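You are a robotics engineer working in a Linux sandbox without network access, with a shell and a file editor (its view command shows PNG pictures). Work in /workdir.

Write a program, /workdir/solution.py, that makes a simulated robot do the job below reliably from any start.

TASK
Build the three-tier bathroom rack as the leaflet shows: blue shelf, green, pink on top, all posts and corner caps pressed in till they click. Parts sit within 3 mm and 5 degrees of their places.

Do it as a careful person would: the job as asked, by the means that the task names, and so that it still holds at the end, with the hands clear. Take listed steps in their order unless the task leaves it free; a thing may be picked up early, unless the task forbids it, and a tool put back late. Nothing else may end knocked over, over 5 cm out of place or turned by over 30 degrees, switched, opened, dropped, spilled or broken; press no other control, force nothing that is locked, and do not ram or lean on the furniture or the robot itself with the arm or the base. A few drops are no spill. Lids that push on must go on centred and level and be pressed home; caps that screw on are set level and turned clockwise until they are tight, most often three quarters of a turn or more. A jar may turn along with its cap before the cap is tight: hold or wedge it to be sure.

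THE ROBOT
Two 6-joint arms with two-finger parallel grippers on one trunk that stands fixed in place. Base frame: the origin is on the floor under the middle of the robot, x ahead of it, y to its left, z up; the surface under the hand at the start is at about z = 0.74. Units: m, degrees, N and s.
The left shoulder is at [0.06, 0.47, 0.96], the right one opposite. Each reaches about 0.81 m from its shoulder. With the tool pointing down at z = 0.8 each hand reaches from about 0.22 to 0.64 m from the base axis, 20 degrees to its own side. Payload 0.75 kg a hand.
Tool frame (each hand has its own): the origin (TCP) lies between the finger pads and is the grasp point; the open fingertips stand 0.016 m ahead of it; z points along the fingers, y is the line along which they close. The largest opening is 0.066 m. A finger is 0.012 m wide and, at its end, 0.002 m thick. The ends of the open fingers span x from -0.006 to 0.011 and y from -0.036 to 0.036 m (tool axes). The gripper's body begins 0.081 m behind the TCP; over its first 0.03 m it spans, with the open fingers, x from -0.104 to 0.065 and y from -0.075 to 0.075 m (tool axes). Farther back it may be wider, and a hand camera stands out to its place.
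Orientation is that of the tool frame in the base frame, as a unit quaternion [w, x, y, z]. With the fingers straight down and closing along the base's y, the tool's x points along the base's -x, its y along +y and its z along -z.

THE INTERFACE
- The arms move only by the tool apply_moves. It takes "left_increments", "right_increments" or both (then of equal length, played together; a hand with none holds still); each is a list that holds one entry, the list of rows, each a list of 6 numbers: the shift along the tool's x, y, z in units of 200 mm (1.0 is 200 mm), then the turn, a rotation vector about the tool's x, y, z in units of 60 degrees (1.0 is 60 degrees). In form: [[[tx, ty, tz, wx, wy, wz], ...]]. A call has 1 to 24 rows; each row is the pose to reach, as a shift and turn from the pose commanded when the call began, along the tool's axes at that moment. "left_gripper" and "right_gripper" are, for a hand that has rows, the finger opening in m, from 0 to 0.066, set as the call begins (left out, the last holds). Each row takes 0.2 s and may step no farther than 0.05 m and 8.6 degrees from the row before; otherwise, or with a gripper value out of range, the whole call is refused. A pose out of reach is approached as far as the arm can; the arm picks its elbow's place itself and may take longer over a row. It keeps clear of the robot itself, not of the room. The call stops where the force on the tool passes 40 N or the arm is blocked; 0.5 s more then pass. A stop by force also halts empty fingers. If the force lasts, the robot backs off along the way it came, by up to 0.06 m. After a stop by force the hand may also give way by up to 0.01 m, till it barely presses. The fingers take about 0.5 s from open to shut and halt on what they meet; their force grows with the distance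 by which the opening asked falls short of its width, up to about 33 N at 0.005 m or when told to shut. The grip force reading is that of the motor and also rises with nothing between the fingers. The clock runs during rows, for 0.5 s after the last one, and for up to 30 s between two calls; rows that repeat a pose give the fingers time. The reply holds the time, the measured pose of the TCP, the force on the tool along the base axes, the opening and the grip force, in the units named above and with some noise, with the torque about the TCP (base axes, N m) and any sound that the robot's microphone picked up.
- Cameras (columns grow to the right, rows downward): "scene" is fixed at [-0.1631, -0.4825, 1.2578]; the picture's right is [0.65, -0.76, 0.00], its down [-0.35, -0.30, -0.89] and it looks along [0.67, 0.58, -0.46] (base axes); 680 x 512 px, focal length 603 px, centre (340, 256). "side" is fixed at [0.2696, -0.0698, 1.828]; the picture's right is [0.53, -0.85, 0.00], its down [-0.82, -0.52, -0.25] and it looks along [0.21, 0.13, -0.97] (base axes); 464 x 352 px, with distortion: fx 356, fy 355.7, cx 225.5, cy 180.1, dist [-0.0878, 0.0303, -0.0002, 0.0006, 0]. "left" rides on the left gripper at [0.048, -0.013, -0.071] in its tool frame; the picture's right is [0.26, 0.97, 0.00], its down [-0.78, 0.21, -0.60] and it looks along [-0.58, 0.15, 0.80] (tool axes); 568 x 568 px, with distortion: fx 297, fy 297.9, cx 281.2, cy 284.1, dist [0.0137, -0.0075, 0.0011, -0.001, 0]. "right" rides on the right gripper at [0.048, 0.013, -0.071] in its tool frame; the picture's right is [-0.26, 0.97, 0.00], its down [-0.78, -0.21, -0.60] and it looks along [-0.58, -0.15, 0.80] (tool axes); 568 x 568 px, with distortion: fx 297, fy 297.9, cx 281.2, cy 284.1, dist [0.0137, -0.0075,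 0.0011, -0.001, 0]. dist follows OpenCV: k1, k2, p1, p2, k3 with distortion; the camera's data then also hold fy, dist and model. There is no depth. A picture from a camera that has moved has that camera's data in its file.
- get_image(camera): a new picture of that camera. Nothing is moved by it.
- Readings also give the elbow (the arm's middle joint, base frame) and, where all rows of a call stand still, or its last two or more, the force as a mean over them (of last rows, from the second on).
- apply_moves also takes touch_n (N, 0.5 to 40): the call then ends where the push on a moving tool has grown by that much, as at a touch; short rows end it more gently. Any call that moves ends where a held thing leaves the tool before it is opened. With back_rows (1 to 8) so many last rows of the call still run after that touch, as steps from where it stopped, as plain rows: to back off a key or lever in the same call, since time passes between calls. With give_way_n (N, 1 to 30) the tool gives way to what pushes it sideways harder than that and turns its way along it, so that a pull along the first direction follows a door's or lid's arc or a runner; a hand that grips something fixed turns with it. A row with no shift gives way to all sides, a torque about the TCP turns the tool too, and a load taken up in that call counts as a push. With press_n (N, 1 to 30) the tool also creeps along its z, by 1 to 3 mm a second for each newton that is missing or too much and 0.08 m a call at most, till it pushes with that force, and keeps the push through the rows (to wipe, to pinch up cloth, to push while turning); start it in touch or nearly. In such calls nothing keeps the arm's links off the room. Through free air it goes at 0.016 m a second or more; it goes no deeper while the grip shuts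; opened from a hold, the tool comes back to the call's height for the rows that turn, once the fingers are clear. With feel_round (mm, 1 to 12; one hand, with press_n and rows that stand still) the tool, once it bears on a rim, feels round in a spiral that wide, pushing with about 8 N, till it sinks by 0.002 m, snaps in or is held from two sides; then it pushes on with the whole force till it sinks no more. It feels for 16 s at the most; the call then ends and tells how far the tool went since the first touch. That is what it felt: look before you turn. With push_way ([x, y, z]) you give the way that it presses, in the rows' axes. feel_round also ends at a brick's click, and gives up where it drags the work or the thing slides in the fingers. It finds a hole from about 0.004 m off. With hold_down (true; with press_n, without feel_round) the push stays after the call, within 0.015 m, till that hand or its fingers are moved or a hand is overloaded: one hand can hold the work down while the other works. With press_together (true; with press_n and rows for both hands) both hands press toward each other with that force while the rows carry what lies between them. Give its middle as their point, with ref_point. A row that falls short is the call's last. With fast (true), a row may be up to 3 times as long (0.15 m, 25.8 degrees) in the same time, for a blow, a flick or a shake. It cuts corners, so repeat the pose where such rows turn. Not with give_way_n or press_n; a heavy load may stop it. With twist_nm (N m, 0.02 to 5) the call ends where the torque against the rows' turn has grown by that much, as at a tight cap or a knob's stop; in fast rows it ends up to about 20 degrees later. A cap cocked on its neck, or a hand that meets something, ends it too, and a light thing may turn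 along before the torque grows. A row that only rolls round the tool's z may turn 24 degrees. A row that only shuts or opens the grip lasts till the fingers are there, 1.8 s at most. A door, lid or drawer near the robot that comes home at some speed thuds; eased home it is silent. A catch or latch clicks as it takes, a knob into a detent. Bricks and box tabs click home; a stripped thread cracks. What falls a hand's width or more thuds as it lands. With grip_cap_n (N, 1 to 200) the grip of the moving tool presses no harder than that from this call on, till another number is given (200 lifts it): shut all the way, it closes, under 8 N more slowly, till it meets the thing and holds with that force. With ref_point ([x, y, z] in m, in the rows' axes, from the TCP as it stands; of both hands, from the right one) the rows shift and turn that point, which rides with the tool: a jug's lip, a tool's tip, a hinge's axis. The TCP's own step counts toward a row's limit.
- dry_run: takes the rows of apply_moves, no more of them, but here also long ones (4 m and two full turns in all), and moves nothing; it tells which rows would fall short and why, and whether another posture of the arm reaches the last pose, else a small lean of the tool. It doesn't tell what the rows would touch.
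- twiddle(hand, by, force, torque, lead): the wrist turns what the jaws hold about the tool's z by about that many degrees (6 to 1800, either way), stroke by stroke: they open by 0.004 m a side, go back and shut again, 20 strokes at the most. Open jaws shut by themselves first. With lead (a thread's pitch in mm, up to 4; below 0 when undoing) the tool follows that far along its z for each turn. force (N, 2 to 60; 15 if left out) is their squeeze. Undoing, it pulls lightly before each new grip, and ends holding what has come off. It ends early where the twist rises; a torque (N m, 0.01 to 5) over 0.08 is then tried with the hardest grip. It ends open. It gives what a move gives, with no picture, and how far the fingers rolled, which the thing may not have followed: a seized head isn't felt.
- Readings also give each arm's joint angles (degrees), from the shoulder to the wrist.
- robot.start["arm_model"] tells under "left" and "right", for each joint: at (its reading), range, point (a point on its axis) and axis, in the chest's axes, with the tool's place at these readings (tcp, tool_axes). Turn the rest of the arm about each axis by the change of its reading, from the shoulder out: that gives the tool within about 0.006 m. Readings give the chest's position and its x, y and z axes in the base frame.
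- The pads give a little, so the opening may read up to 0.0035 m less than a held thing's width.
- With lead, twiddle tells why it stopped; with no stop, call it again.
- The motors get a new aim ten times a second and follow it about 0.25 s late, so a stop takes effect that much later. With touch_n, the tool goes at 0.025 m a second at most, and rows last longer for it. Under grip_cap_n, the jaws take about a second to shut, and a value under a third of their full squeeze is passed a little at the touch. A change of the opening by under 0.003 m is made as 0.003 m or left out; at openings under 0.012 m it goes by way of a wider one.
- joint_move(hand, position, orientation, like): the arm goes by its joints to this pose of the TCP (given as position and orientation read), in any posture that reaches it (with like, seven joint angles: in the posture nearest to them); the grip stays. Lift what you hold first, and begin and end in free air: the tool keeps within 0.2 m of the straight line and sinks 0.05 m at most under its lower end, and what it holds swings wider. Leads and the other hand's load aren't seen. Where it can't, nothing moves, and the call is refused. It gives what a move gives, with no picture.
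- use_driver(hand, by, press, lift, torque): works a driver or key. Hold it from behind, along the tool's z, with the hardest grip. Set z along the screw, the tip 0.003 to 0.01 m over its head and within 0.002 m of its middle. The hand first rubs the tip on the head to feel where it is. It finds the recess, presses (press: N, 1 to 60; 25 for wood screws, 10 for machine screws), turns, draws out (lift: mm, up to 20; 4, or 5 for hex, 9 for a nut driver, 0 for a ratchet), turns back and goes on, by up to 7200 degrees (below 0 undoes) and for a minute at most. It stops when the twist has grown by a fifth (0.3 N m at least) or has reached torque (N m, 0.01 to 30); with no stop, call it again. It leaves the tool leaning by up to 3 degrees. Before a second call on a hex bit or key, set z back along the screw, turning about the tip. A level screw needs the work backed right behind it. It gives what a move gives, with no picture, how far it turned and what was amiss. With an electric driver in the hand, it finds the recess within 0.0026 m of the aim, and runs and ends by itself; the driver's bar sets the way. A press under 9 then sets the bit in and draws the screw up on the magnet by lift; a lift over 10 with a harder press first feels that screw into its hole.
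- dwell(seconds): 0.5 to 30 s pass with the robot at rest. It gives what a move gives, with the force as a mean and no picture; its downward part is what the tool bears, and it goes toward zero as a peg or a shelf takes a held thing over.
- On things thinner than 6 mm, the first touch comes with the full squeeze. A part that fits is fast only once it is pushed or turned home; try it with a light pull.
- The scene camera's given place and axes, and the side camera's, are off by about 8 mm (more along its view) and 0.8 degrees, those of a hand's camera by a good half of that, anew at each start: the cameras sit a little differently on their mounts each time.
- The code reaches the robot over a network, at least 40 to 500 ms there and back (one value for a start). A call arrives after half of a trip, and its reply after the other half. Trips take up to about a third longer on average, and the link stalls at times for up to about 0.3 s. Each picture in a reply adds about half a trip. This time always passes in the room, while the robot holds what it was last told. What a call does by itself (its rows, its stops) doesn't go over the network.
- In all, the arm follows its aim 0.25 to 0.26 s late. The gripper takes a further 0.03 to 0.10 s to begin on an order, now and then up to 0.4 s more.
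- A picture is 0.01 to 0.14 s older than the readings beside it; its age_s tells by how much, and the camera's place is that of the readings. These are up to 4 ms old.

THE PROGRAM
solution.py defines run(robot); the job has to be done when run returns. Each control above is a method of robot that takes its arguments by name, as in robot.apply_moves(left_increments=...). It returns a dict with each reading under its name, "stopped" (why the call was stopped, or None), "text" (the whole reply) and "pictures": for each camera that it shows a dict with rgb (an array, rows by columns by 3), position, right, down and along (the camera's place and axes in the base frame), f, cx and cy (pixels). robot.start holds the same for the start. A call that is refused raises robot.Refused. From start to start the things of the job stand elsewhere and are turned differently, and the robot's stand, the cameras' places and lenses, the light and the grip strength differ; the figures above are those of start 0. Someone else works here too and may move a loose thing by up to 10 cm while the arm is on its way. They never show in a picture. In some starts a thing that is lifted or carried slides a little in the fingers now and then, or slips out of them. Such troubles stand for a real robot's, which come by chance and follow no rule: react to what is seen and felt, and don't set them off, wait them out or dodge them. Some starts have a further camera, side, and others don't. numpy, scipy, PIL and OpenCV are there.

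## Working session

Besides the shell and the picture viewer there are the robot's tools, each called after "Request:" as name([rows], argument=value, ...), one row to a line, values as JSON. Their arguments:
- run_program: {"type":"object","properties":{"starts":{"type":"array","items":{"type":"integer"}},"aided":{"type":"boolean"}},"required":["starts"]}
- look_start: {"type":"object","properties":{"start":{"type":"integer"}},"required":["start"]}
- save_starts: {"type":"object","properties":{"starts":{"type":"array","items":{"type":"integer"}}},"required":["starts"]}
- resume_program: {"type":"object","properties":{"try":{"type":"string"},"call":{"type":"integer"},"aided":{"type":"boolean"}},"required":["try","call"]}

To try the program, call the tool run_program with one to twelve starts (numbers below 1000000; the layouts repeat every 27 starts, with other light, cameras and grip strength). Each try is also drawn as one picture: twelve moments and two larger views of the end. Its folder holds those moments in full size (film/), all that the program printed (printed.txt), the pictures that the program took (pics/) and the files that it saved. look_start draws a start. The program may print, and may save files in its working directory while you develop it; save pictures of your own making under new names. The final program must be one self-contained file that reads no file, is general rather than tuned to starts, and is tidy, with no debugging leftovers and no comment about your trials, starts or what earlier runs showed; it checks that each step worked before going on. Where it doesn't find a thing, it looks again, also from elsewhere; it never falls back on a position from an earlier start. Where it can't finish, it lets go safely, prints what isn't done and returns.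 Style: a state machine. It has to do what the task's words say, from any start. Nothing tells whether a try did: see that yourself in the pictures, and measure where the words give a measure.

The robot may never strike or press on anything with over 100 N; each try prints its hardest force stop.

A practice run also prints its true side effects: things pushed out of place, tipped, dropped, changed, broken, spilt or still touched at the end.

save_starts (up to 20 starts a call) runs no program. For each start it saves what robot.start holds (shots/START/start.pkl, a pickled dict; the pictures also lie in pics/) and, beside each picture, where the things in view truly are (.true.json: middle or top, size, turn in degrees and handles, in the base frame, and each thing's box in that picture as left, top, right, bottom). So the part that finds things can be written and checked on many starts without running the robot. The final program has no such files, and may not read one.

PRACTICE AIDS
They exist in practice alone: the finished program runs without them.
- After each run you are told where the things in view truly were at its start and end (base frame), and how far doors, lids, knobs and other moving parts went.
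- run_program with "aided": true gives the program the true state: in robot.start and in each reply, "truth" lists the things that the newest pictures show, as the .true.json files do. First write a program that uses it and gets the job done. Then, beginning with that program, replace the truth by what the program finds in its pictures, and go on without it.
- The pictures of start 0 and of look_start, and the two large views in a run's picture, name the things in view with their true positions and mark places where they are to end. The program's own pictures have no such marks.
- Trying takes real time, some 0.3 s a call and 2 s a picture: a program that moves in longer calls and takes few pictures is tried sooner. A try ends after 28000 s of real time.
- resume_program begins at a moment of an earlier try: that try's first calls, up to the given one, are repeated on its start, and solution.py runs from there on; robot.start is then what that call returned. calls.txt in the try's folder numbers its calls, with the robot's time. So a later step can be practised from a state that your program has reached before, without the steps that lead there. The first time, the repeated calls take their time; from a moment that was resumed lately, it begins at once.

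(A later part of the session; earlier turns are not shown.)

```bash
cd /workdir && wc -l src/*.py dev/*.py && cat src/00_header.py src/10_geometry.py src/20_parts.py
```

```text
    17 src/00_header.py
   100 src/10_geometry.py
    92 src/20_parts.py
   362 src/30_vision.py
    85 src/40_chain.py
    41 src/45_hand.py
   208 src/50_arm.py
    66 src/55_calibration.py
   170 src/60_space.py
   106 src/65_grips.py
    82 src/70_scene.py
   133 src/72_chart.py
   339 src/75_hands.py
   161 src/80_eyes.py
   197 src/85_plans.py
   185 src/90_job.py
    32 dev/base0.py
    72 dev/base1.py
    20 dev/colstat.py
     7 dev/crop.py
    20 dev/errfit.py
    42 dev/errfit2.py
   112 dev/exp.py
    12 dev/fing.py
    38 dev/fing2.py
    30 dev/fitshelf.py
    35 dev/kin0.py
    27 dev/lay.py
    27 dev/lib.py
    28 dev/meas.py
    23 dev/mkscenes.py
    12 dev/mont.py
    17 dev/summ.py
    12 dev/t_24.py
    21 dev/t_cal.py
    22 dev/t_cal2.py
    30 dev/t_capv.py
     7 dev/t_dbg.py
    21 dev/t_far.py
     9 dev/t_grey.py
    44 dev/t_grips.py
    19 dev/t_hand.py
    16 dev/t_hue.py
    20 dev/t_hyst.py
    15 dev/t_hyst2.py
    18 dev/t_layers.py
    13 dev/t_look.py
    14 dev/t_map.py
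    23 dev/t_ortho.py
    28 dev/t_pin.py
     8 dev/t_tmp.py
    11 dev/tau.py
   108 dev/vis0.py
  3357 total
"""Build the three-tier bathroom rack with two arms.

The hand cameras find the parts, and pictures of the shelves calibrate both
arms. The left hand does all the fitting, pointing straight down. The right
hand fetches the posts and caps and hands them over.
"""
import re
from copy import copy
from dataclasses import dataclass
from functools import cached_property
from itertools import product

import cv2
import numpy as np
from scipy.spatial.transform import Rotation


# ---------------------------------------------------------------- geometry
# Poses are 4x4 matrices. Lengths are in metres, angles in radians.

MM = 0.001
DEG = np.pi / 180
X, Y, Z = np.eye(3)


def norm(v):
    return float(np.linalg.norm(v))


def unit(v):
    v = np.asarray(v, float)
    return v / np.maximum(np.linalg.norm(v, axis=-1, keepdims=True), 1e-12)


def skew(v):
    return np.array([[0, -v[2], v[1]], [v[2], 0, -v[0]], [-v[1], v[0], 0]])


def turn(w):
    """Rotation matrix of a rotation vector."""
    a = norm(w)
    if a < 1e-12:
        return np.eye(3)
    k = skew(np.asarray(w) / a)
    return np.eye(3) + np.sin(a) * k + (1 - np.cos(a)) * (k @ k)


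def turn_vector(R):
    return Rotation.from_matrix(R).as_rotvec()


def turn_between(a, b):
    """The shortest rotation that takes direction a to direction b."""
    c = np.cross(unit(a), unit(b))
    angle = np.arctan2(norm(c), unit(a) @ unit(b))
    return turn((unit(c) if norm(c) > 1e-9 else frame_along(a)[:, 0]) * angle)


def angle_between(a, b):
    return float(np.arccos(np.clip(unit(a) @ unit(b), -1, 1)))


def frame_along(z, x=None):
    """Axes with the given z, and x as near to the given x as may be."""
    z = unit(z)
    if x is None:
        x = X if abs(z[0]) < 0.8 else Y
    y = unit(np.cross(z, x))
    return np.column_stack([np.cross(y, z), y, z])


def pose(R=None, p=(0, 0, 0)):
    T = np.eye(4)
    if R is not None:
        T[:3, :3] = R
    T[:3, 3] = p
    return T


def inverse(T):
    return pose(T[:3, :3].T, -T[:3, :3].T @ T[:3, 3])


def carry(T, P):
    return np.asarray(P) @ T[:3, :3].T + T[:3, 3]


def shifted(T, d):
    return pose(T[:3, :3], T[:3, 3] + d)


def nudged(T, x):
    """T shifted by x[:3] and turned about its own origin by x[3:]."""
    return pose(turn(x[3:]) @ T[:3, :3], T[:3, 3] + x[:3])


def gap(A, B):
    """The nudge that takes pose B to pose A."""
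    return np.r_[A[:3, 3] - B[:3, 3], turn_vector(A[:3, :3] @ B[:3, :3].T)]


def flat_pose(x, y, z, yaw):
    return pose(turn(Z * yaw), (x, y, z))


def heading(v):
    return float(np.arctan2(v[1], v[0]))


def level(angle):
    return np.array([np.cos(angle), np.sin(angle), 0.0])


def wrapped(angle, period=2 * np.pi):
    return (angle + period / 2) % period - period / 2


# ------------------------------------------------------------------- parts
# A shelf's frame lies in the middle of its top, x along its length.
# A pin is a post or a cap. Its frame lies in the shoulder that comes to rest
# on the shelf, and its z points away from the peg.

TABLE = 0.74
FARTHEST = 0.86         # no part beyond this x could be reached
COLOURS = ('blue', 'green', 'pink')
SHELF_HALF = np.array([105.4, 70.5]) * MM
SHELF_WALL = 3.5 * MM
SHELF_FLOOR = 29.85 * MM
SHELF_HEIGHT = {'blue': 42 * MM, 'green': 34 * MM, 'pink': 34 * MM}
HOLES = np.array([[94, 59, 0], [-94, 59, 0], [-94, -59, 0], [94, -59, 0]]) * MM
TIER = 100 * MM
PEG = 14 * MM
STAND_HALF = np.array([100, 80]) * MM
STAND_TOP = TABLE + 22 * MM
SOCKETS = np.array([(x, y, 0) for x in (-78, -26, 26, 78) for y in (-58, 0, 58)]) * MM


def rings(*profile, centre=(0, 0, 0), count=48):
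    """Points of a solid of revolution, from (height, radius) pairs in mm."""
    round_ = np.array([level(a) for a in np.arange(count) * 2 * np.pi / count])
    return np.vstack([(round_ * r + Z * z) * MM for z, r in profile]) + centre


@dataclass(frozen=True, eq=False)
class PinKind:
    name: str
    radius: float
    body: float
    top: float
    pieces: tuple


LOWER_PEG = rings((-14, 4.5), (-12.5, 6), (0, 6))
POST = PinKind('post', 9 * MM, 66 * MM, 80 * MM, (
    LOWER_PEG, rings((0, 9), (66, 9)), rings((66, 6), (78.5, 6), (80, 4.5))))
CAP = PinKind('cap', 11 * MM, 18 * MM, 18 * MM, (
    LOWER_PEG, rings((0, 10.9), (10, 11), (14, 10), (16.5, 8.2), (18, 4.2))))
TIER_PINS = (POST, POST, CAP)
POST_ENDS_SWAPPED = pose(turn(X * np.pi), POST.body * Z)


def shelf_hull(colour):
    """Points whose convex hull is the shelf's."""
    depth = SHELF_HEIGHT[colour] / MM
    return np.vstack([rings((0, 11.4), (-32, 10.8), (-depth, 8), centre=hole, count=16)
                      for hole in HOLES])


def shelf_edges():
    """Points on the edges that a shelf shows from above.

    For each: place, direction, the side on which the plastic is lit, and the
    width of the narrowest feature beside it.
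    """
    edges = []

    def line(a, b, side, width, count):
        a, b = np.array(a, float), np.array(b, float)
        for t in (np.arange(count) + 0.5) / count:
            edges.append((a + (b - a) * t, unit(b - a), side, width))

    def arc(centre, radius, middle, half, side, width, count):
        for a in middle + half * ((2 * np.arange(count) + 1) / count - 1):
            edges.append((centre + radius * level(a), level(a + np.pi / 2), side * level(a), width))

    (long_, wide), wall, floor = SHELF_HALF / MM, SHELF_WALL / MM, -SHELF_FLOOR / MM
    for s in (1, -1):
        line((-90, s * wide, 0), (90, s * wide, 0), -s * Y, 30, 40)
        line((s * long_, -55, 0), (s * long_, 55, 0), -s * X, 30, 25)
        line((-82, s * (wide - wall), 0), (82, s * (wide - wall), 0), s * Y, 12, 30)
        line((s * (long_ - wall), -47, 0), (s * (long_ - wall), 47, 0), s * X, 12, 18)
    for hole in HOLES / MM:
        outward = heading(np.sign(hole))
        arc(hole, 11.4, outward, 0.8, -1, 30, 6)
        arc(hole, 10.8, outward + np.pi, 1.5, -1, 12, 10)
        arc(hole - 0.7 * Z, 6.1, 0, np.pi, 1, 12, 20)
    for x in np.arange(-9, 10) * 9.585:
        for y0, y1 in ((-59.2, -26.6), (-20.1, 20.1), (26.6, 59.2)):
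            for s in (1, -1):
                line((x + s * 1.37, y0 + 2, floor), (x + s * 1.37, y1 - 2, floor), s * X, 4, 3)
            line((x - 1, y0, floor), (x + 1, y0, floor), -Y, 4, 1)
            line((x - 1, y1, floor), (x + 1, y1, floor), Y, 4, 1)
    place, direction, side, width = map(np.array, zip(*edges))
    return place * MM, direction, side, width * MM


SHELF_EDGES = shelf_edges()
```

```bash
cd /workdir && cat src/30_vision.py
```

```text
# ------------------------------------------------------------------ vision

WOOD = np.array([0.25, -0.51])      # log(red / green), log(blue / green)
TINT = {'blue': (-1, 0, 1.25), 'green': (-1, 1.45, -0.2), 'pink': (0.5, -1.2, 1.15)}


def ramp(x, low, high):
    return np.clip((x - low) / (high - low), 0, 1)


def chroma(rgb):
    logs = np.log(np.maximum(rgb, 0) + 3)
    return logs[..., 0] - logs[..., 1], logs[..., 2] - logs[..., 1]


def white_balance(rgb):
    """Gains that give the table in this picture its usual colour and brightness."""
    soft = cv2.GaussianBlur(np.asarray(rgb, np.float32), (0, 0), 1.5)
    a, b = chroma(soft)
    wood = (a > 0.1) & (b < -0.33) & (soft[..., 0] > 45)
    if wood.mean() < 0.03:
        return np.ones(3, np.float32)
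    return (90 * np.exp([WOOD[0], 0, WOOD[1]]) / np.median(soft[wood], 0)).astype(np.float32)


def sample(image, uv):
    uv = np.asarray(uv, np.float32)
    return cv2.remap(image, uv[..., 0], uv[..., 1], cv2.INTER_CUBIC, borderMode=cv2.BORDER_REPLICATE)


class Shot:
    """A hand camera's picture, with the arm's joints as it was taken."""

    def __init__(self, arm, picture):
        self.arm, self.q, self.opening = arm, arm.q.copy(), arm.opening
        self.rgb = np.asarray(picture['rgb'], np.float32) * arm.gains
        self.focal = np.array([picture['f'], picture.get('fy', picture['f'])], float)
        self.centre = np.array([picture['cx'], picture['cy']], float)
        self.dist = np.asarray(picture.get('dist', np.zeros(5)), float)
        self.relocate()

    def relocate(self):
        """Take the camera's place from the arm's calibration as it stands."""
        self.tool = self.arm.pose_at(self.q)
        self.eye = self.tool @ self.arm.mount

    def project(self, P):
        """Pixels of points given in the camera's frame."""
        depth = np.maximum(P[..., 2], 1e-3)
        x, y = np.clip(P[..., 0] / depth, -1.7, 1.7), np.clip(P[..., 1] / depth, -1.7, 1.7)
        k1, k2, p1, p2, k3 = self.dist
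        r = x * x + y * y
        g = 1 + r * (k1 + r * (k2 + r * k3))
        return np.stack([x * g + 2 * p1 * x * y + p2 * (r + 2 * x * x),
                         y * g + p1 * (r + 2 * y * y) + 2 * p2 * x * y], -1) * self.focal + self.centre

    def pixels(self, P):
        """Pixels of points given in the base frame."""
        return self.project(carry(inverse(self.eye), P))

    def on_plane(self, uv, height):
        """Where these pixels' rays meet a level plane; far off if they don't."""
        K = np.array([[self.focal[0], 0, self.centre[0]], [0, self.focal[1], self.centre[1]], [0, 0, 1]])
        flat = cv2.undistortPoints(np.asarray(uv, float).reshape(-1, 1, 2), K, self.dist)[:, 0]
        rays = np.c_[flat, np.ones(len(flat))] @ self.eye[:3, :3].T
        return self.eye[:3, 3] + rays * ((height - self.eye[2, 3]) / np.minimum(rays[:, 2], -0.05))[:, None]

    def lookup(self, image, uv):
        """The image's values at these pixels, and zero outside it."""
        ij = np.rint(uv).astype(int)
        size = np.array(image.shape[1::-1])
        inside = ((ij >= 0) & (ij < size)).all(-1)
        ij = np.clip(ij, 0, size - 1)
        return image[ij[..., 1], ij[..., 0]] * inside

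    @cached_property
    def free(self):
        """The pixels that the hand's own fingers leave free."""
        hidden = np.zeros(self.rgb.shape[:2], np.uint8)
        for piece in finger_outlines(self.opening):
            P = carry(inverse(self.arm.mount), piece)
            uv = P[:, :2] / np.maximum(P[:, 2:], 2 * MM) * self.focal + self.centre
            cv2.fillConvexPoly(hidden, cv2.convexHull(np.rint(uv).astype(np.int32)), 1)
        hidden[[0, -1]] = hidden[:, [0, -1]] = 1
        margin = 4 if self.arm.calibrated else 20
        return cv2.distanceTransform(1 - hidden, cv2.DIST_L2, 3) > margin

    def without(self, pieces, hidden=None):
        """A copy in which the pixels behind these convex pieces, or this mask, don't count."""
        hidden = np.zeros(self.rgb.shape[:2], np.uint8) if hidden is None else hidden
        for piece in pieces:
            if carry(inverse(self.eye), piece)[:, 2].min() > 0.01:
                cv2.fillConvexPoly(hidden, cv2.convexHull(np.rint(self.pixels(piece)).astype(np.int32)), 1)
        other = copy(self)
        other.free = self.free & (cv2.dilate(hidden, np.ones((9, 9), np.uint8)) == 0)
        return other

    @cached_property
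    def soft(self):
        return cv2.GaussianBlur(self.rgb, (0, 0), 1.0)

    @cached_property
    def hues(self):
        return chroma(self.soft)

    @cached_property
    def greyness(self):
        """How much each pixel looks like white or grey plastic."""
        a, b = self.hues
        return (ramp(a - b, 0.42, 0.24) * ramp(a - b, -0.5, -0.32) * ramp(np.abs(a), 0.28, 0.16)).astype(np.float32)

    @cached_property
    def woodness(self):
        a, b = self.hues
        return (ramp(a, 0.04, 0.1) * ramp(a - b, 0.24, 0.4) * ramp(b, -0.12, -0.2)).astype(np.float32)

    @cached_property
    def darkness(self):
        """How much each pixel looks like a hole in wood."""
        red = self.soft[..., 0]
        around = cv2.medianBlur(np.clip(red, 1, 255).astype(np.uint8), 41)
        return (ramp(red / around, 0.7, 0.45) * ramp(self.hues[0], -0.05, 0.1)).astype(np.float32)

    def coloured(self, colour):
        """The pixels that have this shelf's colour."""
        a, b = self.hues
        hue = {'blue': (a < -0.25) & (b > 0.14), 'green': (a < -0.2) & (b < -0.13),
               'pink': (a > 0.2) & (b > -0.17)}[colour]
        return hue & (self.soft.max(2) > 28)


@dataclass
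class Marks:
    """Points of a model, each with the picture edge that it should lie on."""
    points: np.ndarray
    targets: np.ndarray
    normals: np.ndarray
    weights: np.ndarray


@dataclass
class Fit:
    pose: np.ndarray
    information: np.ndarray
    hits: float
    count: int

    @property
    def share(self):
        """The part of the model's visible edges that the pictures bear out."""
        return self.hits / max(self.count, 1)


def belief(shift, spin, axes=np.eye(3)):
    """Information matrix from standard deviations along and about some axes."""
    H = np.zeros((6, 6))
    for k, spread in ((0, shift), (3, spin)):
        H[k:k + 3, k:k + 3] = axes @ np.diag(1 / (np.ones(3) * spread) ** 2) @ axes.T
    return H


def spread_in(T, shift, spin):
    """A belief in pose T, given in mm and degrees along its own axes."""
    return belief(np.array(shift) * MM, np.array(spin) * DEG, T[:3, :3])


def fit(shots, measure, start, prior, reaches, expected=None):
    """Move a model till it lies on the pictures' edges.

    measure(shot, model pose in the camera, reach) gives the marks; prior says
    how firmly the model is held to the expected pose.
    """
    T, expected = start, start if expected is None else expected
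    for reach in reaches:
        found = [(shot, measure(shot, inverse(shot.eye) @ T, reach)) for shot in shots]
        found = [(shot, marks) for shot, marks in found if marks is not None]
        if not found:
            return Fit(T, prior, 0, 0)
        for _ in range(3):
            H, pull, hits = np.zeros((6, 6)), prior @ gap(expected, T), 0
            for shot, marks in found:
                P = carry(inverse(shot.eye) @ T, marks.points)
                error = ((marks.targets - shot.project(P)) * marks.normals).sum(1)
                across = marks.normals * shot.focal / P[:, 2:]
                slope = np.c_[across, -(across * P[:, :2]).sum(1) / P[:, 2]] @ shot.eye[:3, :3].T
                rows = np.c_[slope, np.cross(marks.points @ T[:3, :3].T, slope)]
                weights = marks.weights / (1 + (4 * error / reach) ** 2)
                H += (rows * weights[:, None]).T @ rows
                pull += rows.T @ (weights * error)
                hits += marks.weights[np.abs(error) < 0.4 * reach].sum()
            T = nudged(T, np.linalg.solve(H + prior, pull))
    return Fit(T, H, hits, sum(len(marks.points) for _, marks in found))


def profiles(image, uv, normals, steps):
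    """The image's values across each edge, averaged a little along it."""
    line = uv[:, None] + normals[:, None] * steps[None, :, None]
    along = np.c_[-normals[:, 1], normals[:, 0]][:, None]
    return sum(sample(image, line + k * along) for k in (-1, 0, 1)) / 3


def best_peaks(slopes, merit, steps, reach):
    """For each profile, where its best rise lies and how good it is."""
    peak = (slopes[:, 1:-1] >= slopes[:, 2:]) & (slopes[:, 1:-1] > slopes[:, :-2])
    merit = np.where(peak, np.maximum(merit[:, 1:-1], 0), 0)
    rows, best = np.arange(len(slopes)), (merit * np.exp(-0.5 * (steps[1:-1] / reach) ** 2)).argmax(1)
    a, b, c = (slopes[rows, best + k] for k in range(3))
    fine = 0.25 * np.clip((a - c) / np.minimum(a - 2 * b + c, -1e-6), -1, 1)
    return steps[best + 1] + fine, merit[rows, best]


def shelf_marks(colour):
    """Measures the rim, holes and floor slots of a shelf."""
    channels = {}

    def measure(shot, T, reach):
        if shot not in channels:
            channels[shot] = cv2.GaussianBlur(shot.rgb @ np.float32(TINT[colour]), (0, 0), 0.6)
        place, direction, side, width = SHELF_EDGES
        P, eye = carry(T, place), inverse(T)[:3, 3]
        uv = shot.project(P)
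        tangent = unit(shot.project(carry(T, place + direction * 1e-4)) - uv)
        normals = np.c_[-tangent[:, 1], tangent[:, 0]]
        scale = ((shot.project(carry(T, place + side * 1e-4)) - uv) * normals).sum(1) / 1e-4
        normals *= np.sign(scale)[:, None]
        seen = (P[:, 2] > 0.02) & shot.lookup(shot.free, uv) & (eye[2] > 0.02)
        seen &= np.abs(scale) * width > min(0.9 * reach, 6)
        at_top = place + (eye - place) * (place[:, 2] / (place[:, 2] - eye[2]))[:, None]
        open_floor = (np.abs(at_top[:, :2]) < SHELF_HALF - 6 * MM).all(1)
        for hole, t in product(HOLES, (0, 0.5, 1)):
            open_floor &= np.linalg.norm((place + (at_top - place) * t - hole)[:, :2], axis=1) > 14 * MM
        seen &= open_floor | (place[:, 2] > -5 * MM)
        # Where a wall's outside shows as a narrow strip, its foot would be taken for the rim.
        strip = ((uv - shot.project(carry(T, place - 0.032 * Z + 0.6 * MM * side))) * normals).sum(1)
        seen &= (width < 20 * MM) | (strip < 0.5) | (strip > 2 * reach + 2)
        if seen.sum() < 20:
            return None
        steps = np.arange(-reach - 1, reach + 1.01, 0.5)
        values = profiles(channels[shot], uv[seen], normals[seen], steps)
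        slopes = values[:, 2:] - values[:, :-2]
        offset, strength = best_peaks(slopes, slopes, steps[1:-1], reach)
        weights = np.clip(strength / max(np.percentile(strength, 70), 3), 0, 1)
        return Marks(place[seen], uv[seen] + normals[seen] * offset[:, None], normals[seen], weights)

    return measure


def silhouette(shot, T, pieces, spacing=2.0):
    """Points on the outline of convex pieces, with the normals pointing in."""
    hulls = []
    for piece in pieces:
        uv = shot.project(carry(T, piece))
        order = cv2.convexHull(uv.astype(np.float32), returnPoints=False)[:, 0]
        sides = np.roll(uv[order], -1, 0) - uv[order]
        hulls.append((piece[order], uv[order], np.linalg.norm(sides, axis=1), unit(sides[:, ::-1] * [-1, 1])))
    points, normals = [], []
    for n, (corners, _, lengths, inward) in enumerate(hulls):
        ends = np.cumsum(lengths)
        marks = np.arange(0, ends[-1], spacing)
        k = np.searchsorted(ends, marks, 'right')
        t = (1 - (ends[k] - marks) / lengths[k])[:, None]
        P = corners[k] * (1 - t) + np.roll(corners, -1, 0)[k] * t
        outside = shot.project(carry(T, P)) - 1.5 * inward[k]
        bare = np.ones(len(P), bool)
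        for _, uv, _, other in hulls[:n] + hulls[n + 1:]:
            bare &= (outside @ other.T - (uv * other).sum(1)).min(1) < -0.5
        points.append(P[bare])
        normals.append(inward[k][bare])
    return np.vstack(points), np.vstack(normals)


def pin_marks(kind):
    """Measures the outline of a post or cap."""

    def measure(shot, T, reach):
        if T[2, 3] < 0.02:
            return None
        points, normals = silhouette(shot, T, kind.pieces)
        P = carry(T, points)
        uv = shot.project(P)
        seen = (P[:, 2] > 0.02) & shot.lookup(shot.free, uv)
        if seen.sum() < 10:
            return None
        points, normals, uv = points[seen], normals[seen], uv[seen]
        steps = np.arange(-reach - 3, reach + 3.01, 0.5)
        values = profiles(shot.rgb, uv, normals, steps)
        grey = profiles(shot.greyness, uv, normals, steps)
        slopes = np.linalg.norm(values[:, 6:-4] - values[:, 4:-6], axis=2)
        inner, outer = grey[:, 10:], grey[:, :-10]
        merit = np.sqrt(slopes) * inner * (1 - 0.6 * outer)
        offset, strength = best_peaks(slopes, merit, steps[5:-5], reach)
        return Marks(points, uv + normals * offset[:, None], normals, ramp(strength, 0.8, 2.6))

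    return measure


def hull_marks(points, blob):
    """Lays the convex hull of a model's points round a blob of pixels."""
    normals = np.array([level(a)[:2] for a in np.arange(40) * np.pi / 20])
    rim = cv2.convexHull(cv2.findNonZero(blob.astype(np.uint8)))[:, 0].astype(float)
    targets = rim[(rim @ normals.T).argmax(0)] + 0.5 * normals

    def measure(shot, T, reach):
        uv = shot.project(carry(T, points))
        outmost = (uv @ normals.T).argmax(0)
        cut_off = ~shot.lookup(shot.free, uv[outmost]) | ~shot.lookup(shot.free, targets + 4 * normals)
        too_small = ((targets - uv[outmost]) * normals).sum(1) > 0
        return Marks(points[outmost], targets, normals, 1.0 * (too_small | ~cut_off))

    return measure


def blobs(mask, gap_=0, least=20):
    """The mask's connected patches, largest first, with gaps this wide bridged."""
    mask = cv2.morphologyEx(mask.astype(np.uint8), cv2.MORPH_OPEN, np.ones((2, 2), np.uint8), anchor=(0, 0))
    joined = cv2.dilate(mask, np.ones((gap_ + 1, gap_ + 1), np.uint8))
    _, labels, stats, _ = cv2.connectedComponentsWithStats(joined)
    areas = stats[1:, cv2.CC_STAT_AREA]
    return [(labels == k + 1) & (mask > 0) for k in np.argsort(-areas)[:40] if areas[k] >= least]


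def blob_middle(shot, blob, height):
    """The middle and the area of a blob, laid on a level plane."""
    rim = shot.on_plane(cv2.convexHull(cv2.findNonZero(blob.astype(np.uint8)))[:, 0], height)
    return (rim.min(0) + rim.max(0)) / 2, cv2.contourArea(rim[:, :2].astype(np.float32))


def refine_shelf(shot, colour, start, prior):
    measure = shelf_marks(colour)
    return max((fit([shot], measure, start, prior, reaches) for reaches in ((4, 3, 2, 2), (10, 7, 5, 3, 2, 2))),
               key=lambda found: found.hits)


def good_shelf(found, hits=70):
    return found is not None and found.share > 0.5 and found.hits > hits


def find_shelf(shot, colour, height):
    """Look for a level shelf whose top is at about this height."""
    doubt = 1 if shot.arm.calibrated else 6
    prior = belief((0.1, 0.1, doubt * 2 * MM), (doubt * 0.5 * DEG, doubt * 0.5 * DEG, 1))
    best = None
    for blob in blobs(shot.coloured(colour) & shot.free, 6, 300)[:3]:
        middle, area = blob_middle(shot, blob, height - 0.01)
        if not 0.008 < area < 0.07 or norm(middle - shot.eye[:3, 3]) > 0.65:
            continue
        measure = hull_marks(shelf_hull(colour), blob)
        guesses = [fit([shot], measure, flat_pose(*middle[:2], height, yaw), prior, (200, 80, 40, 20, 10, 6))
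                   for yaw in np.arange(4) * np.pi / 4]
        for guess in sorted(guesses, key=lambda g: -g.hits)[:2]:
            found = refine_shelf(shot, colour, guess.pose, belief(0.01, 3 * DEG))
            # The leaflet's drawings of the shelves fail this test.
            T = found.pose
            real = T[0, 3] < FARTHEST and angle_between(T[:3, 2], Z) < (3 + doubt) * DEG and abs(
                T[2, 3] - height) < (3 + 5 * doubt) * MM
            if real and (best is None or found.hits > best.hits):
                best = found
        if good_shelf(best):
            return best
    return None
```

```bash
cd /workdir && cat src/40_chain.py src/45_hand.py src/50_arm.py src/55_calibration.py
```

```text
# -------------------------------------------------------------- kinematics

JOINTS = [0, 1, 3, 4, 5, 6]         # the readings' third joint doesn't exist
DOWN = np.diag([-1.0, 1.0, -1.0])   # fingers down, the camera toward the robot


def aimed(azimuth, tilt=0.0, roll=0.0):
    """Tool axes with the fingers swung up by tilt toward this azimuth."""
    return turn(Z * azimuth) @ turn(-Y * tilt) @ DOWN @ turn(Z * roll)


def about_z(a):
    c, s = np.cos(a), np.sin(a)
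    return np.array([[c, -s, 0], [s, c, 0], [0, 0, 1]])


def about_y(a):
    c, s = np.cos(a), np.sin(a)
    return np.array([[c, 0, s], [0, 1, 0], [-s, 0, c]])


class Chain:
    """An arm's geometry: waist, shoulder, elbow and a three-axis wrist."""

    def __init__(self, model, chest):
        points, axes = np.array(model['point'])[JOINTS] + chest, np.array(model['axis'])[JOINTS]
        self.shoulder, elbow, wrist, tcp = points[1], points[2], points[4], np.array(model['tcp']) + chest
        self.upper, self.fore, self.hand = norm(elbow - self.shoulder), norm(wrist - elbow), norm(tcp - wrist)
        self.signs = np.sign([axes[0] @ Z, 1, 1, axes[3] @ (wrist - elbow), 1, axes[5] @ (tcp - wrist)])
        self.home = self.angles(model['at'])
        rise = elbow - self.shoulder
        self.crank = np.arctan2(rise @ level(self.home[0]), rise[2]) - self.home[1]
        low, high = np.array(model['range'])[JOINTS].T * DEG
        # The elbow is kept bent, and the wrist off its straight, singular pose.
        self.low = np.maximum(low + 6 * DEG, np.array([-110, -70, 26, -180, 16, -180]) * DEG)
        self.high = np.minimum(high - np.array([6, 1.8, 6, 6, 6, 6]) * DEG,
                               np.array([110, 180, 150, 180, 118, 180]) * DEG)
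        self.top = high - 0.1 * DEG

    def angles(self, reading):
        return np.array(reading, float)[JOINTS] * DEG * self.signs

    def frames(self, q):
        """A point on each joint's axis, the axes, and the tool's pose."""
        waist = about_z(q[0])
        elbow = self.shoulder + self.upper * (waist @ about_y(q[1] + self.crank)[:, 2])
        fore = waist @ about_y(q[1] + q[2])
        wrist = elbow + self.fore * fore[:, 2]
        rolled = fore @ about_z(q[3])
        R = rolled @ about_y(q[4]) @ about_z(q[5])
        return (np.array([self.shoulder, self.shoulder, elbow, wrist, wrist, wrist]),
                np.array([Z, waist[:, 1], waist[:, 1], fore[:, 2], rolled[:, 1], R[:, 2]]),
                pose(R, wrist + self.hand * R[:, 2]))

    def forward(self, q):
        return self.frames(q)[2]

    def jacobian(self, q, point):
        """How a point that rides with the tool shifts and turns with each joint."""
        points, axes, _ = self.frames(q)
        return np.vstack([np.cross(axes, point - points).T, axes.T])

    def levers(self, q):
        """The arm of the gripper's weight about each joint."""
        points, axes, T = self.frames(q)
        arms = T[:3, 3] - 0.1 * T[:3, 2] - points
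        return axes[:, 1] * arms[:, 0] - axes[:, 0] * arms[:, 1]

    def backward(self, T):
        """The joint angles for a tool pose, or None if it is too far."""
        d = T[:3, 3] - self.hand * T[:3, 2] - self.shoulder
        cos_bend = (d @ d - self.upper ** 2 - self.fore ** 2) / (2 * self.upper * self.fore)
        if abs(cos_bend) > 1:
            return None
        bend, waist = np.arccos(cos_bend), heading(d)
        lean = np.arctan2(np.hypot(d[0], d[1]), d[2]) - np.arctan2(
            self.fore * np.sin(bend), self.upper + self.fore * cos_bend)
        M = (about_z(waist) @ about_y(lean + bend)).T @ T[:3, :3]
        return np.array([waist, lean - self.crank, bend + self.crank, np.arctan2(M[1, 2], M[0, 2]),
                         np.arccos(np.clip(M[2, 2], -1, 1)), np.arctan2(M[2, 1], -M[2, 0])])

    def allows(self, q, leeway):
        return bool((q > self.low - leeway).all() and (q < self.high + leeway).all())


# ------------------------------------------------------ the gripper's shape

OPEN = 0.066
FINGERTIP = 16 * MM     # how far the fingertips stand ahead of the TCP
PAD = 3 * MM            # how far the pads' middle lies along the tool's x


def finger_outlines(opening):
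    """Convex pieces that cover what the hand's camera sees of the fingers."""
    finger = [(8, 0, 16), (-1.5, 0, 16), (8, 1, 16), (24, 32, -55), (-30, 8, -62), (-30, 90, -62)]
    slider = [(x, y, z) for y in (4, 60) for x, z in ((26.5, -46), (15, -42), (5, -60), (28, -60))]
    return [(np.array(piece) * MM + Y * opening / 2) * [1, s, 1] for s in (1, -1) for piece in (finger, slider)]


FINGER_STEPS = (16, 12, 7, 2, -4, -11, -20, -32, -45, -72)
FINGER_BOXES = 2 * (len(FINGER_STEPS) - 1)


def hand_boxes(opening):
    """Low and high corners of boxes round the fingers, then the rail, cameras and wrist."""
    boxes = []
    for front, back in zip(FINGER_STEPS, FINGER_STEPS[1:]):
        d = min(16 - (front + 2 * back) / 3, 62)
        for s in (1, -1):
            ys = sorted(s * (opening / 2 / MM + np.array([0, 1.8 + 0.46 * d])))
            boxes.append([(-1.5 - 0.38 * d, ys[0], back), (8 + 0.27 * d, ys[1], front)])
    boxes += [[(-22, -76, -98), (24, 76, -71)], [(20, -27, -92), (56, 27, -69)], [(56, -27, -88), (65, 27, -78)],
              [(-105, -28, -140), (-20, 28, -93)], [(-34, -38, -225), (34, 38, -92)]]
    return np.array(boxes) * MM


def box_distances(P, boxes):
    """Signed distance of each point (rows) from each box (columns)."""
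    out = np.maximum(boxes[:, 0] - P[:, None], P[:, None] - boxes[:, 1])
    return np.sqrt((np.maximum(out, 0) ** 2).sum(2)) + np.minimum(out.max(2), 0)


def box_corners(boxes):
    return np.concatenate([np.where(pick, boxes[:, 1], boxes[:, 0]) for pick in product((0, 1), repeat=3)])


# ------------------------------------------------------------------ an arm

class Trouble(Exception):
    """A step didn't go as planned; the state machine looks again."""


def quaternion_axes(wxyz):
    return Rotation.from_quat(np.roll(wxyz, -1)).as_matrix()


def camera_pose(picture):
    u, _, v = np.linalg.svd(np.column_stack([picture['right'], picture['down'], picture['along']]))
    return pose(u @ v, picture['position'])


class Arm:
    """Moves one arm to true poses, in spite of its reading errors and friction.

    Joint angles are always as read. A joint starts to move only once its
    command leads it by its dead band, so the command is kept that far ahead.
    """

    BAND = np.array([0.13, 1.0, 0.4, 0.18, 0.28, 0.16]) * DEG
    STIFFNESS = np.array([4.0, 4.2, 5.0, 1.2, 1.2, 0.6]) / DEG

    def __init__(self, robot, side):
        self.robot, self.side = robot, side
        start = robot.start
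        self.chain = Chain(start['arm_model'][side], np.array(start['chest position']))
        picture = start['pictures'].get(side) or robot.get_image(camera=side)['pictures'][side]
        self.gains = white_balance(picture['rgb'])
        self.given_mount = inverse(self.chain.forward(self.chain.home)) @ camera_pose(picture)
        self.errors = np.zeros(21)      # joint offsets, joint sag, camera mount, shift of the base
        self.calibrated = False
        self.band = self.BAND
        self.doubt = np.array([np.diag([DEG, 0.25 * band]) ** 2 for band in self.BAND])
        self.load, self.clicks = None, 0
        self.read(start)
        self.command = self.q.copy()

    @property
    def mount(self):
        return nudged(self.given_mount, self.errors[12:18])

    @property
    def pose(self):
        return self.pose_at(self.q)

    def bent(self, q):
        """The true joint angles for these readings."""
        return q + self.errors[:6] + self.errors[6:12] * self.chain.levers(q)

    def pose_at(self, q):
        return shifted(self.chain.forward(self.bent(q)), self.errors[18:])

    def solve(self, T, leeway=0.0):
        """The readings at which the tool truly has this pose, or None."""
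        true = self.chain.backward(shifted(T, -self.errors[18:]))
        if true is None:
            return None
        q = true - self.errors[:6]
        q = q + true - self.bent(q)
        return q if self.chain.allows(q, leeway) else None

    def azimuth(self, point):
        return heading(point - self.chain.shoulder)

    def read(self, reply):
        q = self.chain.angles(reply[self.side + '_joint angles'])
        T = pose(quaternion_axes(reply[self.side + '_orientation']), reply[self.side + '_position'])
        # The joint readings are rounded; the pose reading sharpens them.
        trust = np.repeat([1 / (0.2 * MM), 1 / (0.1 * DEG)], 3)
        J = self.chain.jacobian(q, T[:3, 3]) * trust[:, None]
        error = gap(T, self.chain.forward(q)) * trust
        self.q = q + np.linalg.solve(J.T @ J + np.eye(6) / (0.05 * DEG) ** 2, J.T @ error)
        self.opening = reply[self.side + '_grip_width']
        self.force = np.array(reply[self.side + '_contact_force'])

    def look(self):
        picture = self.robot.get_image(camera=self.side)['pictures'][self.side]
        q = self.chain.backward(camera_pose(picture) @ inverse(self.given_mount))
        if q is not None and np.abs(q - self.q).max() < 3 * DEG:
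            self.q = q
        return Shot(self, picture)

    def send(self, rows, opening=None):
        """One call of apply_moves; rows are poses relative to the command."""
        order = {self.side + '_increments': [[
            np.r_[row[:3, 3] / 0.2, turn_vector(row[:3, :3]) / (60 * DEG)].tolist() for row in rows]]}
        if opening is not None:
            order[self.side + '_gripper'] = float(np.clip(opening, 0, OPEN))
        try:
            reply = self.robot.apply_moves(**order)
        except self.robot.Refused as refusal:
            raise Trouble(f'a move of the {self.side} arm was refused: {refusal}') from refusal
        self.read(reply)
        self.clicks += len(re.findall('snap|click', reply['text']))
        if reply['stopped'] or 'out of reach' in reply['text']:
            self.command = self.q.copy()
            self.doubt[:, 0, 0] += DEG ** 2
            raise Trouble(f"the {self.side} arm was stopped: {reply['stopped'] or 'out of reach'}")

    def play(self, commands, opening=None):
        """Run through these joint commands."""
        steps, last = [], self.command
        for q in np.minimum(commands, self.chain.top):
            step = gap(self.chain.forward(q), self.chain.forward(last))
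            count = int(max(norm(step[:3]) / 0.044, norm(step[3:]) / (7.8 * DEG))) + 1
            steps += [last + (q - last) * (k + 1) / count for k in range(count)]
            last = q
        for chunk in np.array_split(steps, -(-len(steps) // 24)):
            back = inverse(self.chain.forward(self.command))
            self.send([back @ self.chain.forward(q) for q in chunk], opening)
            self.command, opening = chunk[-1], None

    def follow(self, path, touching=False, opening=None):
        """Take the joints along a path, leading each by its dead band."""
        commands, command, last, ways = [], self.command, self.q, np.zeros(6)
        start = turned_at = self.q
        for q in path:
            moves = np.abs(q - last) > 0.03 * DEG
            turned_at = np.where(moves & (np.sign(q - last) != ways), last, turned_at)
            ways = np.where(moves, np.sign(q - last), ways)
            last = np.where(moves, q, last)
            command = np.where(moves, q + ways * self.band, command)
            commands.append(command)
        self.play(commands + commands[-1:], opening)
        if not touching:
            self.learn(ways, (self.q - turned_at) * ways > 0.1 * DEG, norm(np.ptp([start, *path], axis=0)))

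    def learn(self, ways, followed, travel):
        """Kalman update of each joint's command and dead band, from how far it trails."""
        self.doubt += np.diag([0.05 * DEG + 0.012 * travel, 0.005 * DEG + 0.0003 * travel]) ** 2
        surprise = self.command - self.q - ways * self.band
        surprise = np.where(followed, surprise, ways * np.maximum(ways * surprise + 0.05 * DEG, 0))
        seen = np.c_[np.abs(ways), ways]
        spread = np.einsum('jab,jb->ja', self.doubt, seen)
        gain = spread / ((spread * seen).sum(1) + (0.14 * DEG) ** 2)[:, None]
        self.command = self.command - gain[:, 0] * surprise
        self.band = np.clip(self.band + gain[:, 1] * surprise, 0.4 * self.BAND, 2.2 * self.BAND)
        self.doubt -= gain[:, :, None] * spread[:, None, :] * followed[:, None, None]

    def swing(self, *goals, opening=None):
        """Go through free air by the joints, easing in and out."""
        path, last = [], self.q
        for q in goals:
            way = gap(self.pose_at(q), self.pose_at(last))
            count = int(max(norm(way[:3]) / 0.03, np.abs(q - last).max() / (6 * DEG), norm(way[3:]) / (6 * DEG))) + 2
            path += [last + (q - last) * (1 - np.cos(np.pi * (k + 1) / count)) / 2 for k in range(count)]
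            last = q
        self.follow(path, opening=opening)

    def line_to(self, T, step):
        """Joint angles along a straight line from here, or None."""
        start = self.pose
        way = gap(T, start)
        count = int(max(norm(way[:3]) / step, norm(way[3:]) / (4 * DEG))) + 1
        path = [self.solve(nudged(start, way * np.sin(np.pi / 2 * (k + 1) / count)), 3 * DEG) for k in range(count)]
        if any(q is None for q in path) or np.abs(np.diff([self.q] + path, axis=0)).max() > 40 * DEG:
            return None
        return path

    def slide(self, T, step=0.012, touching=False):
        """Go straight to a pose."""
        path = self.line_to(T, step)
        if path is None:
            raise Trouble(f'the {self.side} arm cannot go straight there')
        self.follow(path, touching)

    def settle(self, T, point=(0, 0, 0), within=(0.6 * MM, 0.6 * MM, 1.2 * MM), axes=None, twist=1.0 * DEG, tries=7):
        """Trim till a point of the tool is where pose T puts it, within so much along these axes."""
        scale = belief(within, twist, T[:3, :3] if axes is None else axes)
        for attempt in range(tries + 1):
            here = self.pose
            error = np.r_[carry(T, point) - carry(here, point), gap(T, here)[3:]]
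            misfit = np.sqrt(error @ scale @ error)
            if misfit < 1.1 + 0.08 * attempt or attempt == tries:
                return misfit
            J = self.chain.jacobian(self.bent(self.q), carry(here, point))
            effort = np.diag((self.band / self.band.min()) / DEG ** 2)
            change = np.linalg.solve(J.T @ scale @ J + effort, J.T @ scale @ error)
            self.follow([self.q + 0.85 * change])

    def press(self, point, force, travel):
        """Push a point of the tool straight down, harder and harder. True if it clicks.

        Each joint's command is moved by what its spring needs to bear the
        force, so the tool neither leans nor shoves sideways.
        """
        clicks, tip, rest = self.clicks, carry(self.pose, point), self.command
        spring = -self.chain.jacobian(self.bent(self.q), tip)[2] / self.STIFFNESS
        push = 0.0
        for _ in range(14):
            push += np.clip(force + 1 - self.force[2], 3, 6)
            self.play([rest + push * spring] * 3)
            sunk = tip[2] - carry(self.pose, point)[2]
            LOG_('    press', round(push, 1), 'F', self.force, 'sunk', round(sunk / MM, 1), 'tip', (carry(self.pose, point) - tip) / MM, self.clicks - clicks)
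            if self.clicks > clicks or sunk > travel or self.force[2] > force:
                break
        self.play([self.command + (self.q - self.command) * t for t in (0.4, 0.8, 1)])
        return self.clicks > clicks

    def grip(self, opening):
        """Set the fingers, with the arm standing still."""
        self.send([np.eye(4)] * 3, opening)
        return self.opening


# ------------------------------------------------------------- calibration

class Calibration:
    """Finds both arms' reading errors from their views of shelves on the table.

    Each view has the shelf's place as three unknowns. They are tied to those of
    the view before, unless the shelf has been moved in between.
    """

    SPREAD = np.r_[[3 * DEG] * 6, np.array([0.02, 0.7, 0.7, 0.7, 0.7, 0.02]) * DEG,
                   [4 * MM] * 3, [0.5 * DEG] * 3, [1.5 * MM] * 3]

    def __init__(self, arms):
        self.arms, self.views = arms, []

    def add(self, shot, colour, found):
        T = found.pose
        spread = np.linalg.inv(found.information + belief(0.05, 0.5)) + np.diag(
            np.repeat([0.3 * MM, 0.08 * DEG], 3) ** 2)
        self.views.append((shot.arm, shot.q, inverse(shot.eye) @ T, np.linalg.inv(spread), colour))

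    def solve(self):
        """Refit the errors. Gives the views' typical misfit in standard deviations."""
        each = len(self.SPREAD)
        shared = each * len(self.arms)
        size = shared + 3 * len(self.views)
        sights = [arm.pose_at(q) @ arm.mount @ seen for arm, q, seen, _, _ in self.views]
        places = np.array([[T[0, 3], T[1, 3], heading(T[:3, 0])] for T in sights])
        for tie in np.geomspace(0.03, 0.1 * MM, 12):
            H, pull, misfits, before = np.zeros((size, size)), np.zeros(size), [], {}

            def add(columns, J, W, error):
                H[np.ix_(columns, columns)] += J.T @ W @ J
                pull[columns] += J.T @ W @ error

            for k, arm in enumerate(self.arms):
                add(each * k + np.arange(each), np.eye(each), np.diag(self.SPREAD ** -2), -arm.errors)
            for n, (arm, q, seen, W, colour) in enumerate(self.views):
                own = shared + 3 * n + np.arange(3)
                tool = arm.pose_at(q)
                eye = tool @ arm.mount
                T = eye @ seen
                error = gap(flat_pose(*places[n, :2], TABLE + SHELF_HEIGHT[colour], places[n, 2]), T)
                joints, R = arm.chain.jacobian(arm.bent(q), T[:3, 3]), tool[:3, :3]
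                mount = np.block([[R, -skew(T[:3, 3] - eye[:3, 3]) @ R], [np.zeros((3, 3)), R]])
                J = np.c_[joints, joints * arm.chain.levers(q), mount, np.eye(6, 3), -np.eye(6)[:, [0, 1, 5]]]
                misfits.append(np.sqrt(error @ W @ error / 6))
                trust = 1 / (1 + (misfits[-1] / (2 + tie / MM)) ** 2) ** 2
                add(np.r_[each * self.arms.index(arm) + np.arange(each), own], J, W * trust, error)
                if colour in before:
                    m, others = before[colour]
                    jump = places[m] - places[n]
                    jump[2] = wrapped(jump[2], np.pi)
                    W = np.diag((np.array([1, 1, 10]) * tie) ** -2)
                    trust = 1 / (1 + jump @ W @ jump / 9) ** 2
                    add(np.r_[own, others], np.c_[np.eye(3), -np.eye(3)], W * trust, jump)
                before[colour] = n, own
            step = np.linalg.solve(H, pull)
            for k, arm in enumerate(self.arms):
                arm.errors = arm.errors + step[each * k:each * (k + 1)]
            places += step[shared:].reshape(-1, 3)
        self.covariance = np.linalg.inv(H)
        self.places, self.misfits = places, np.array(misfits)
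        return float(np.median(misfits))
```

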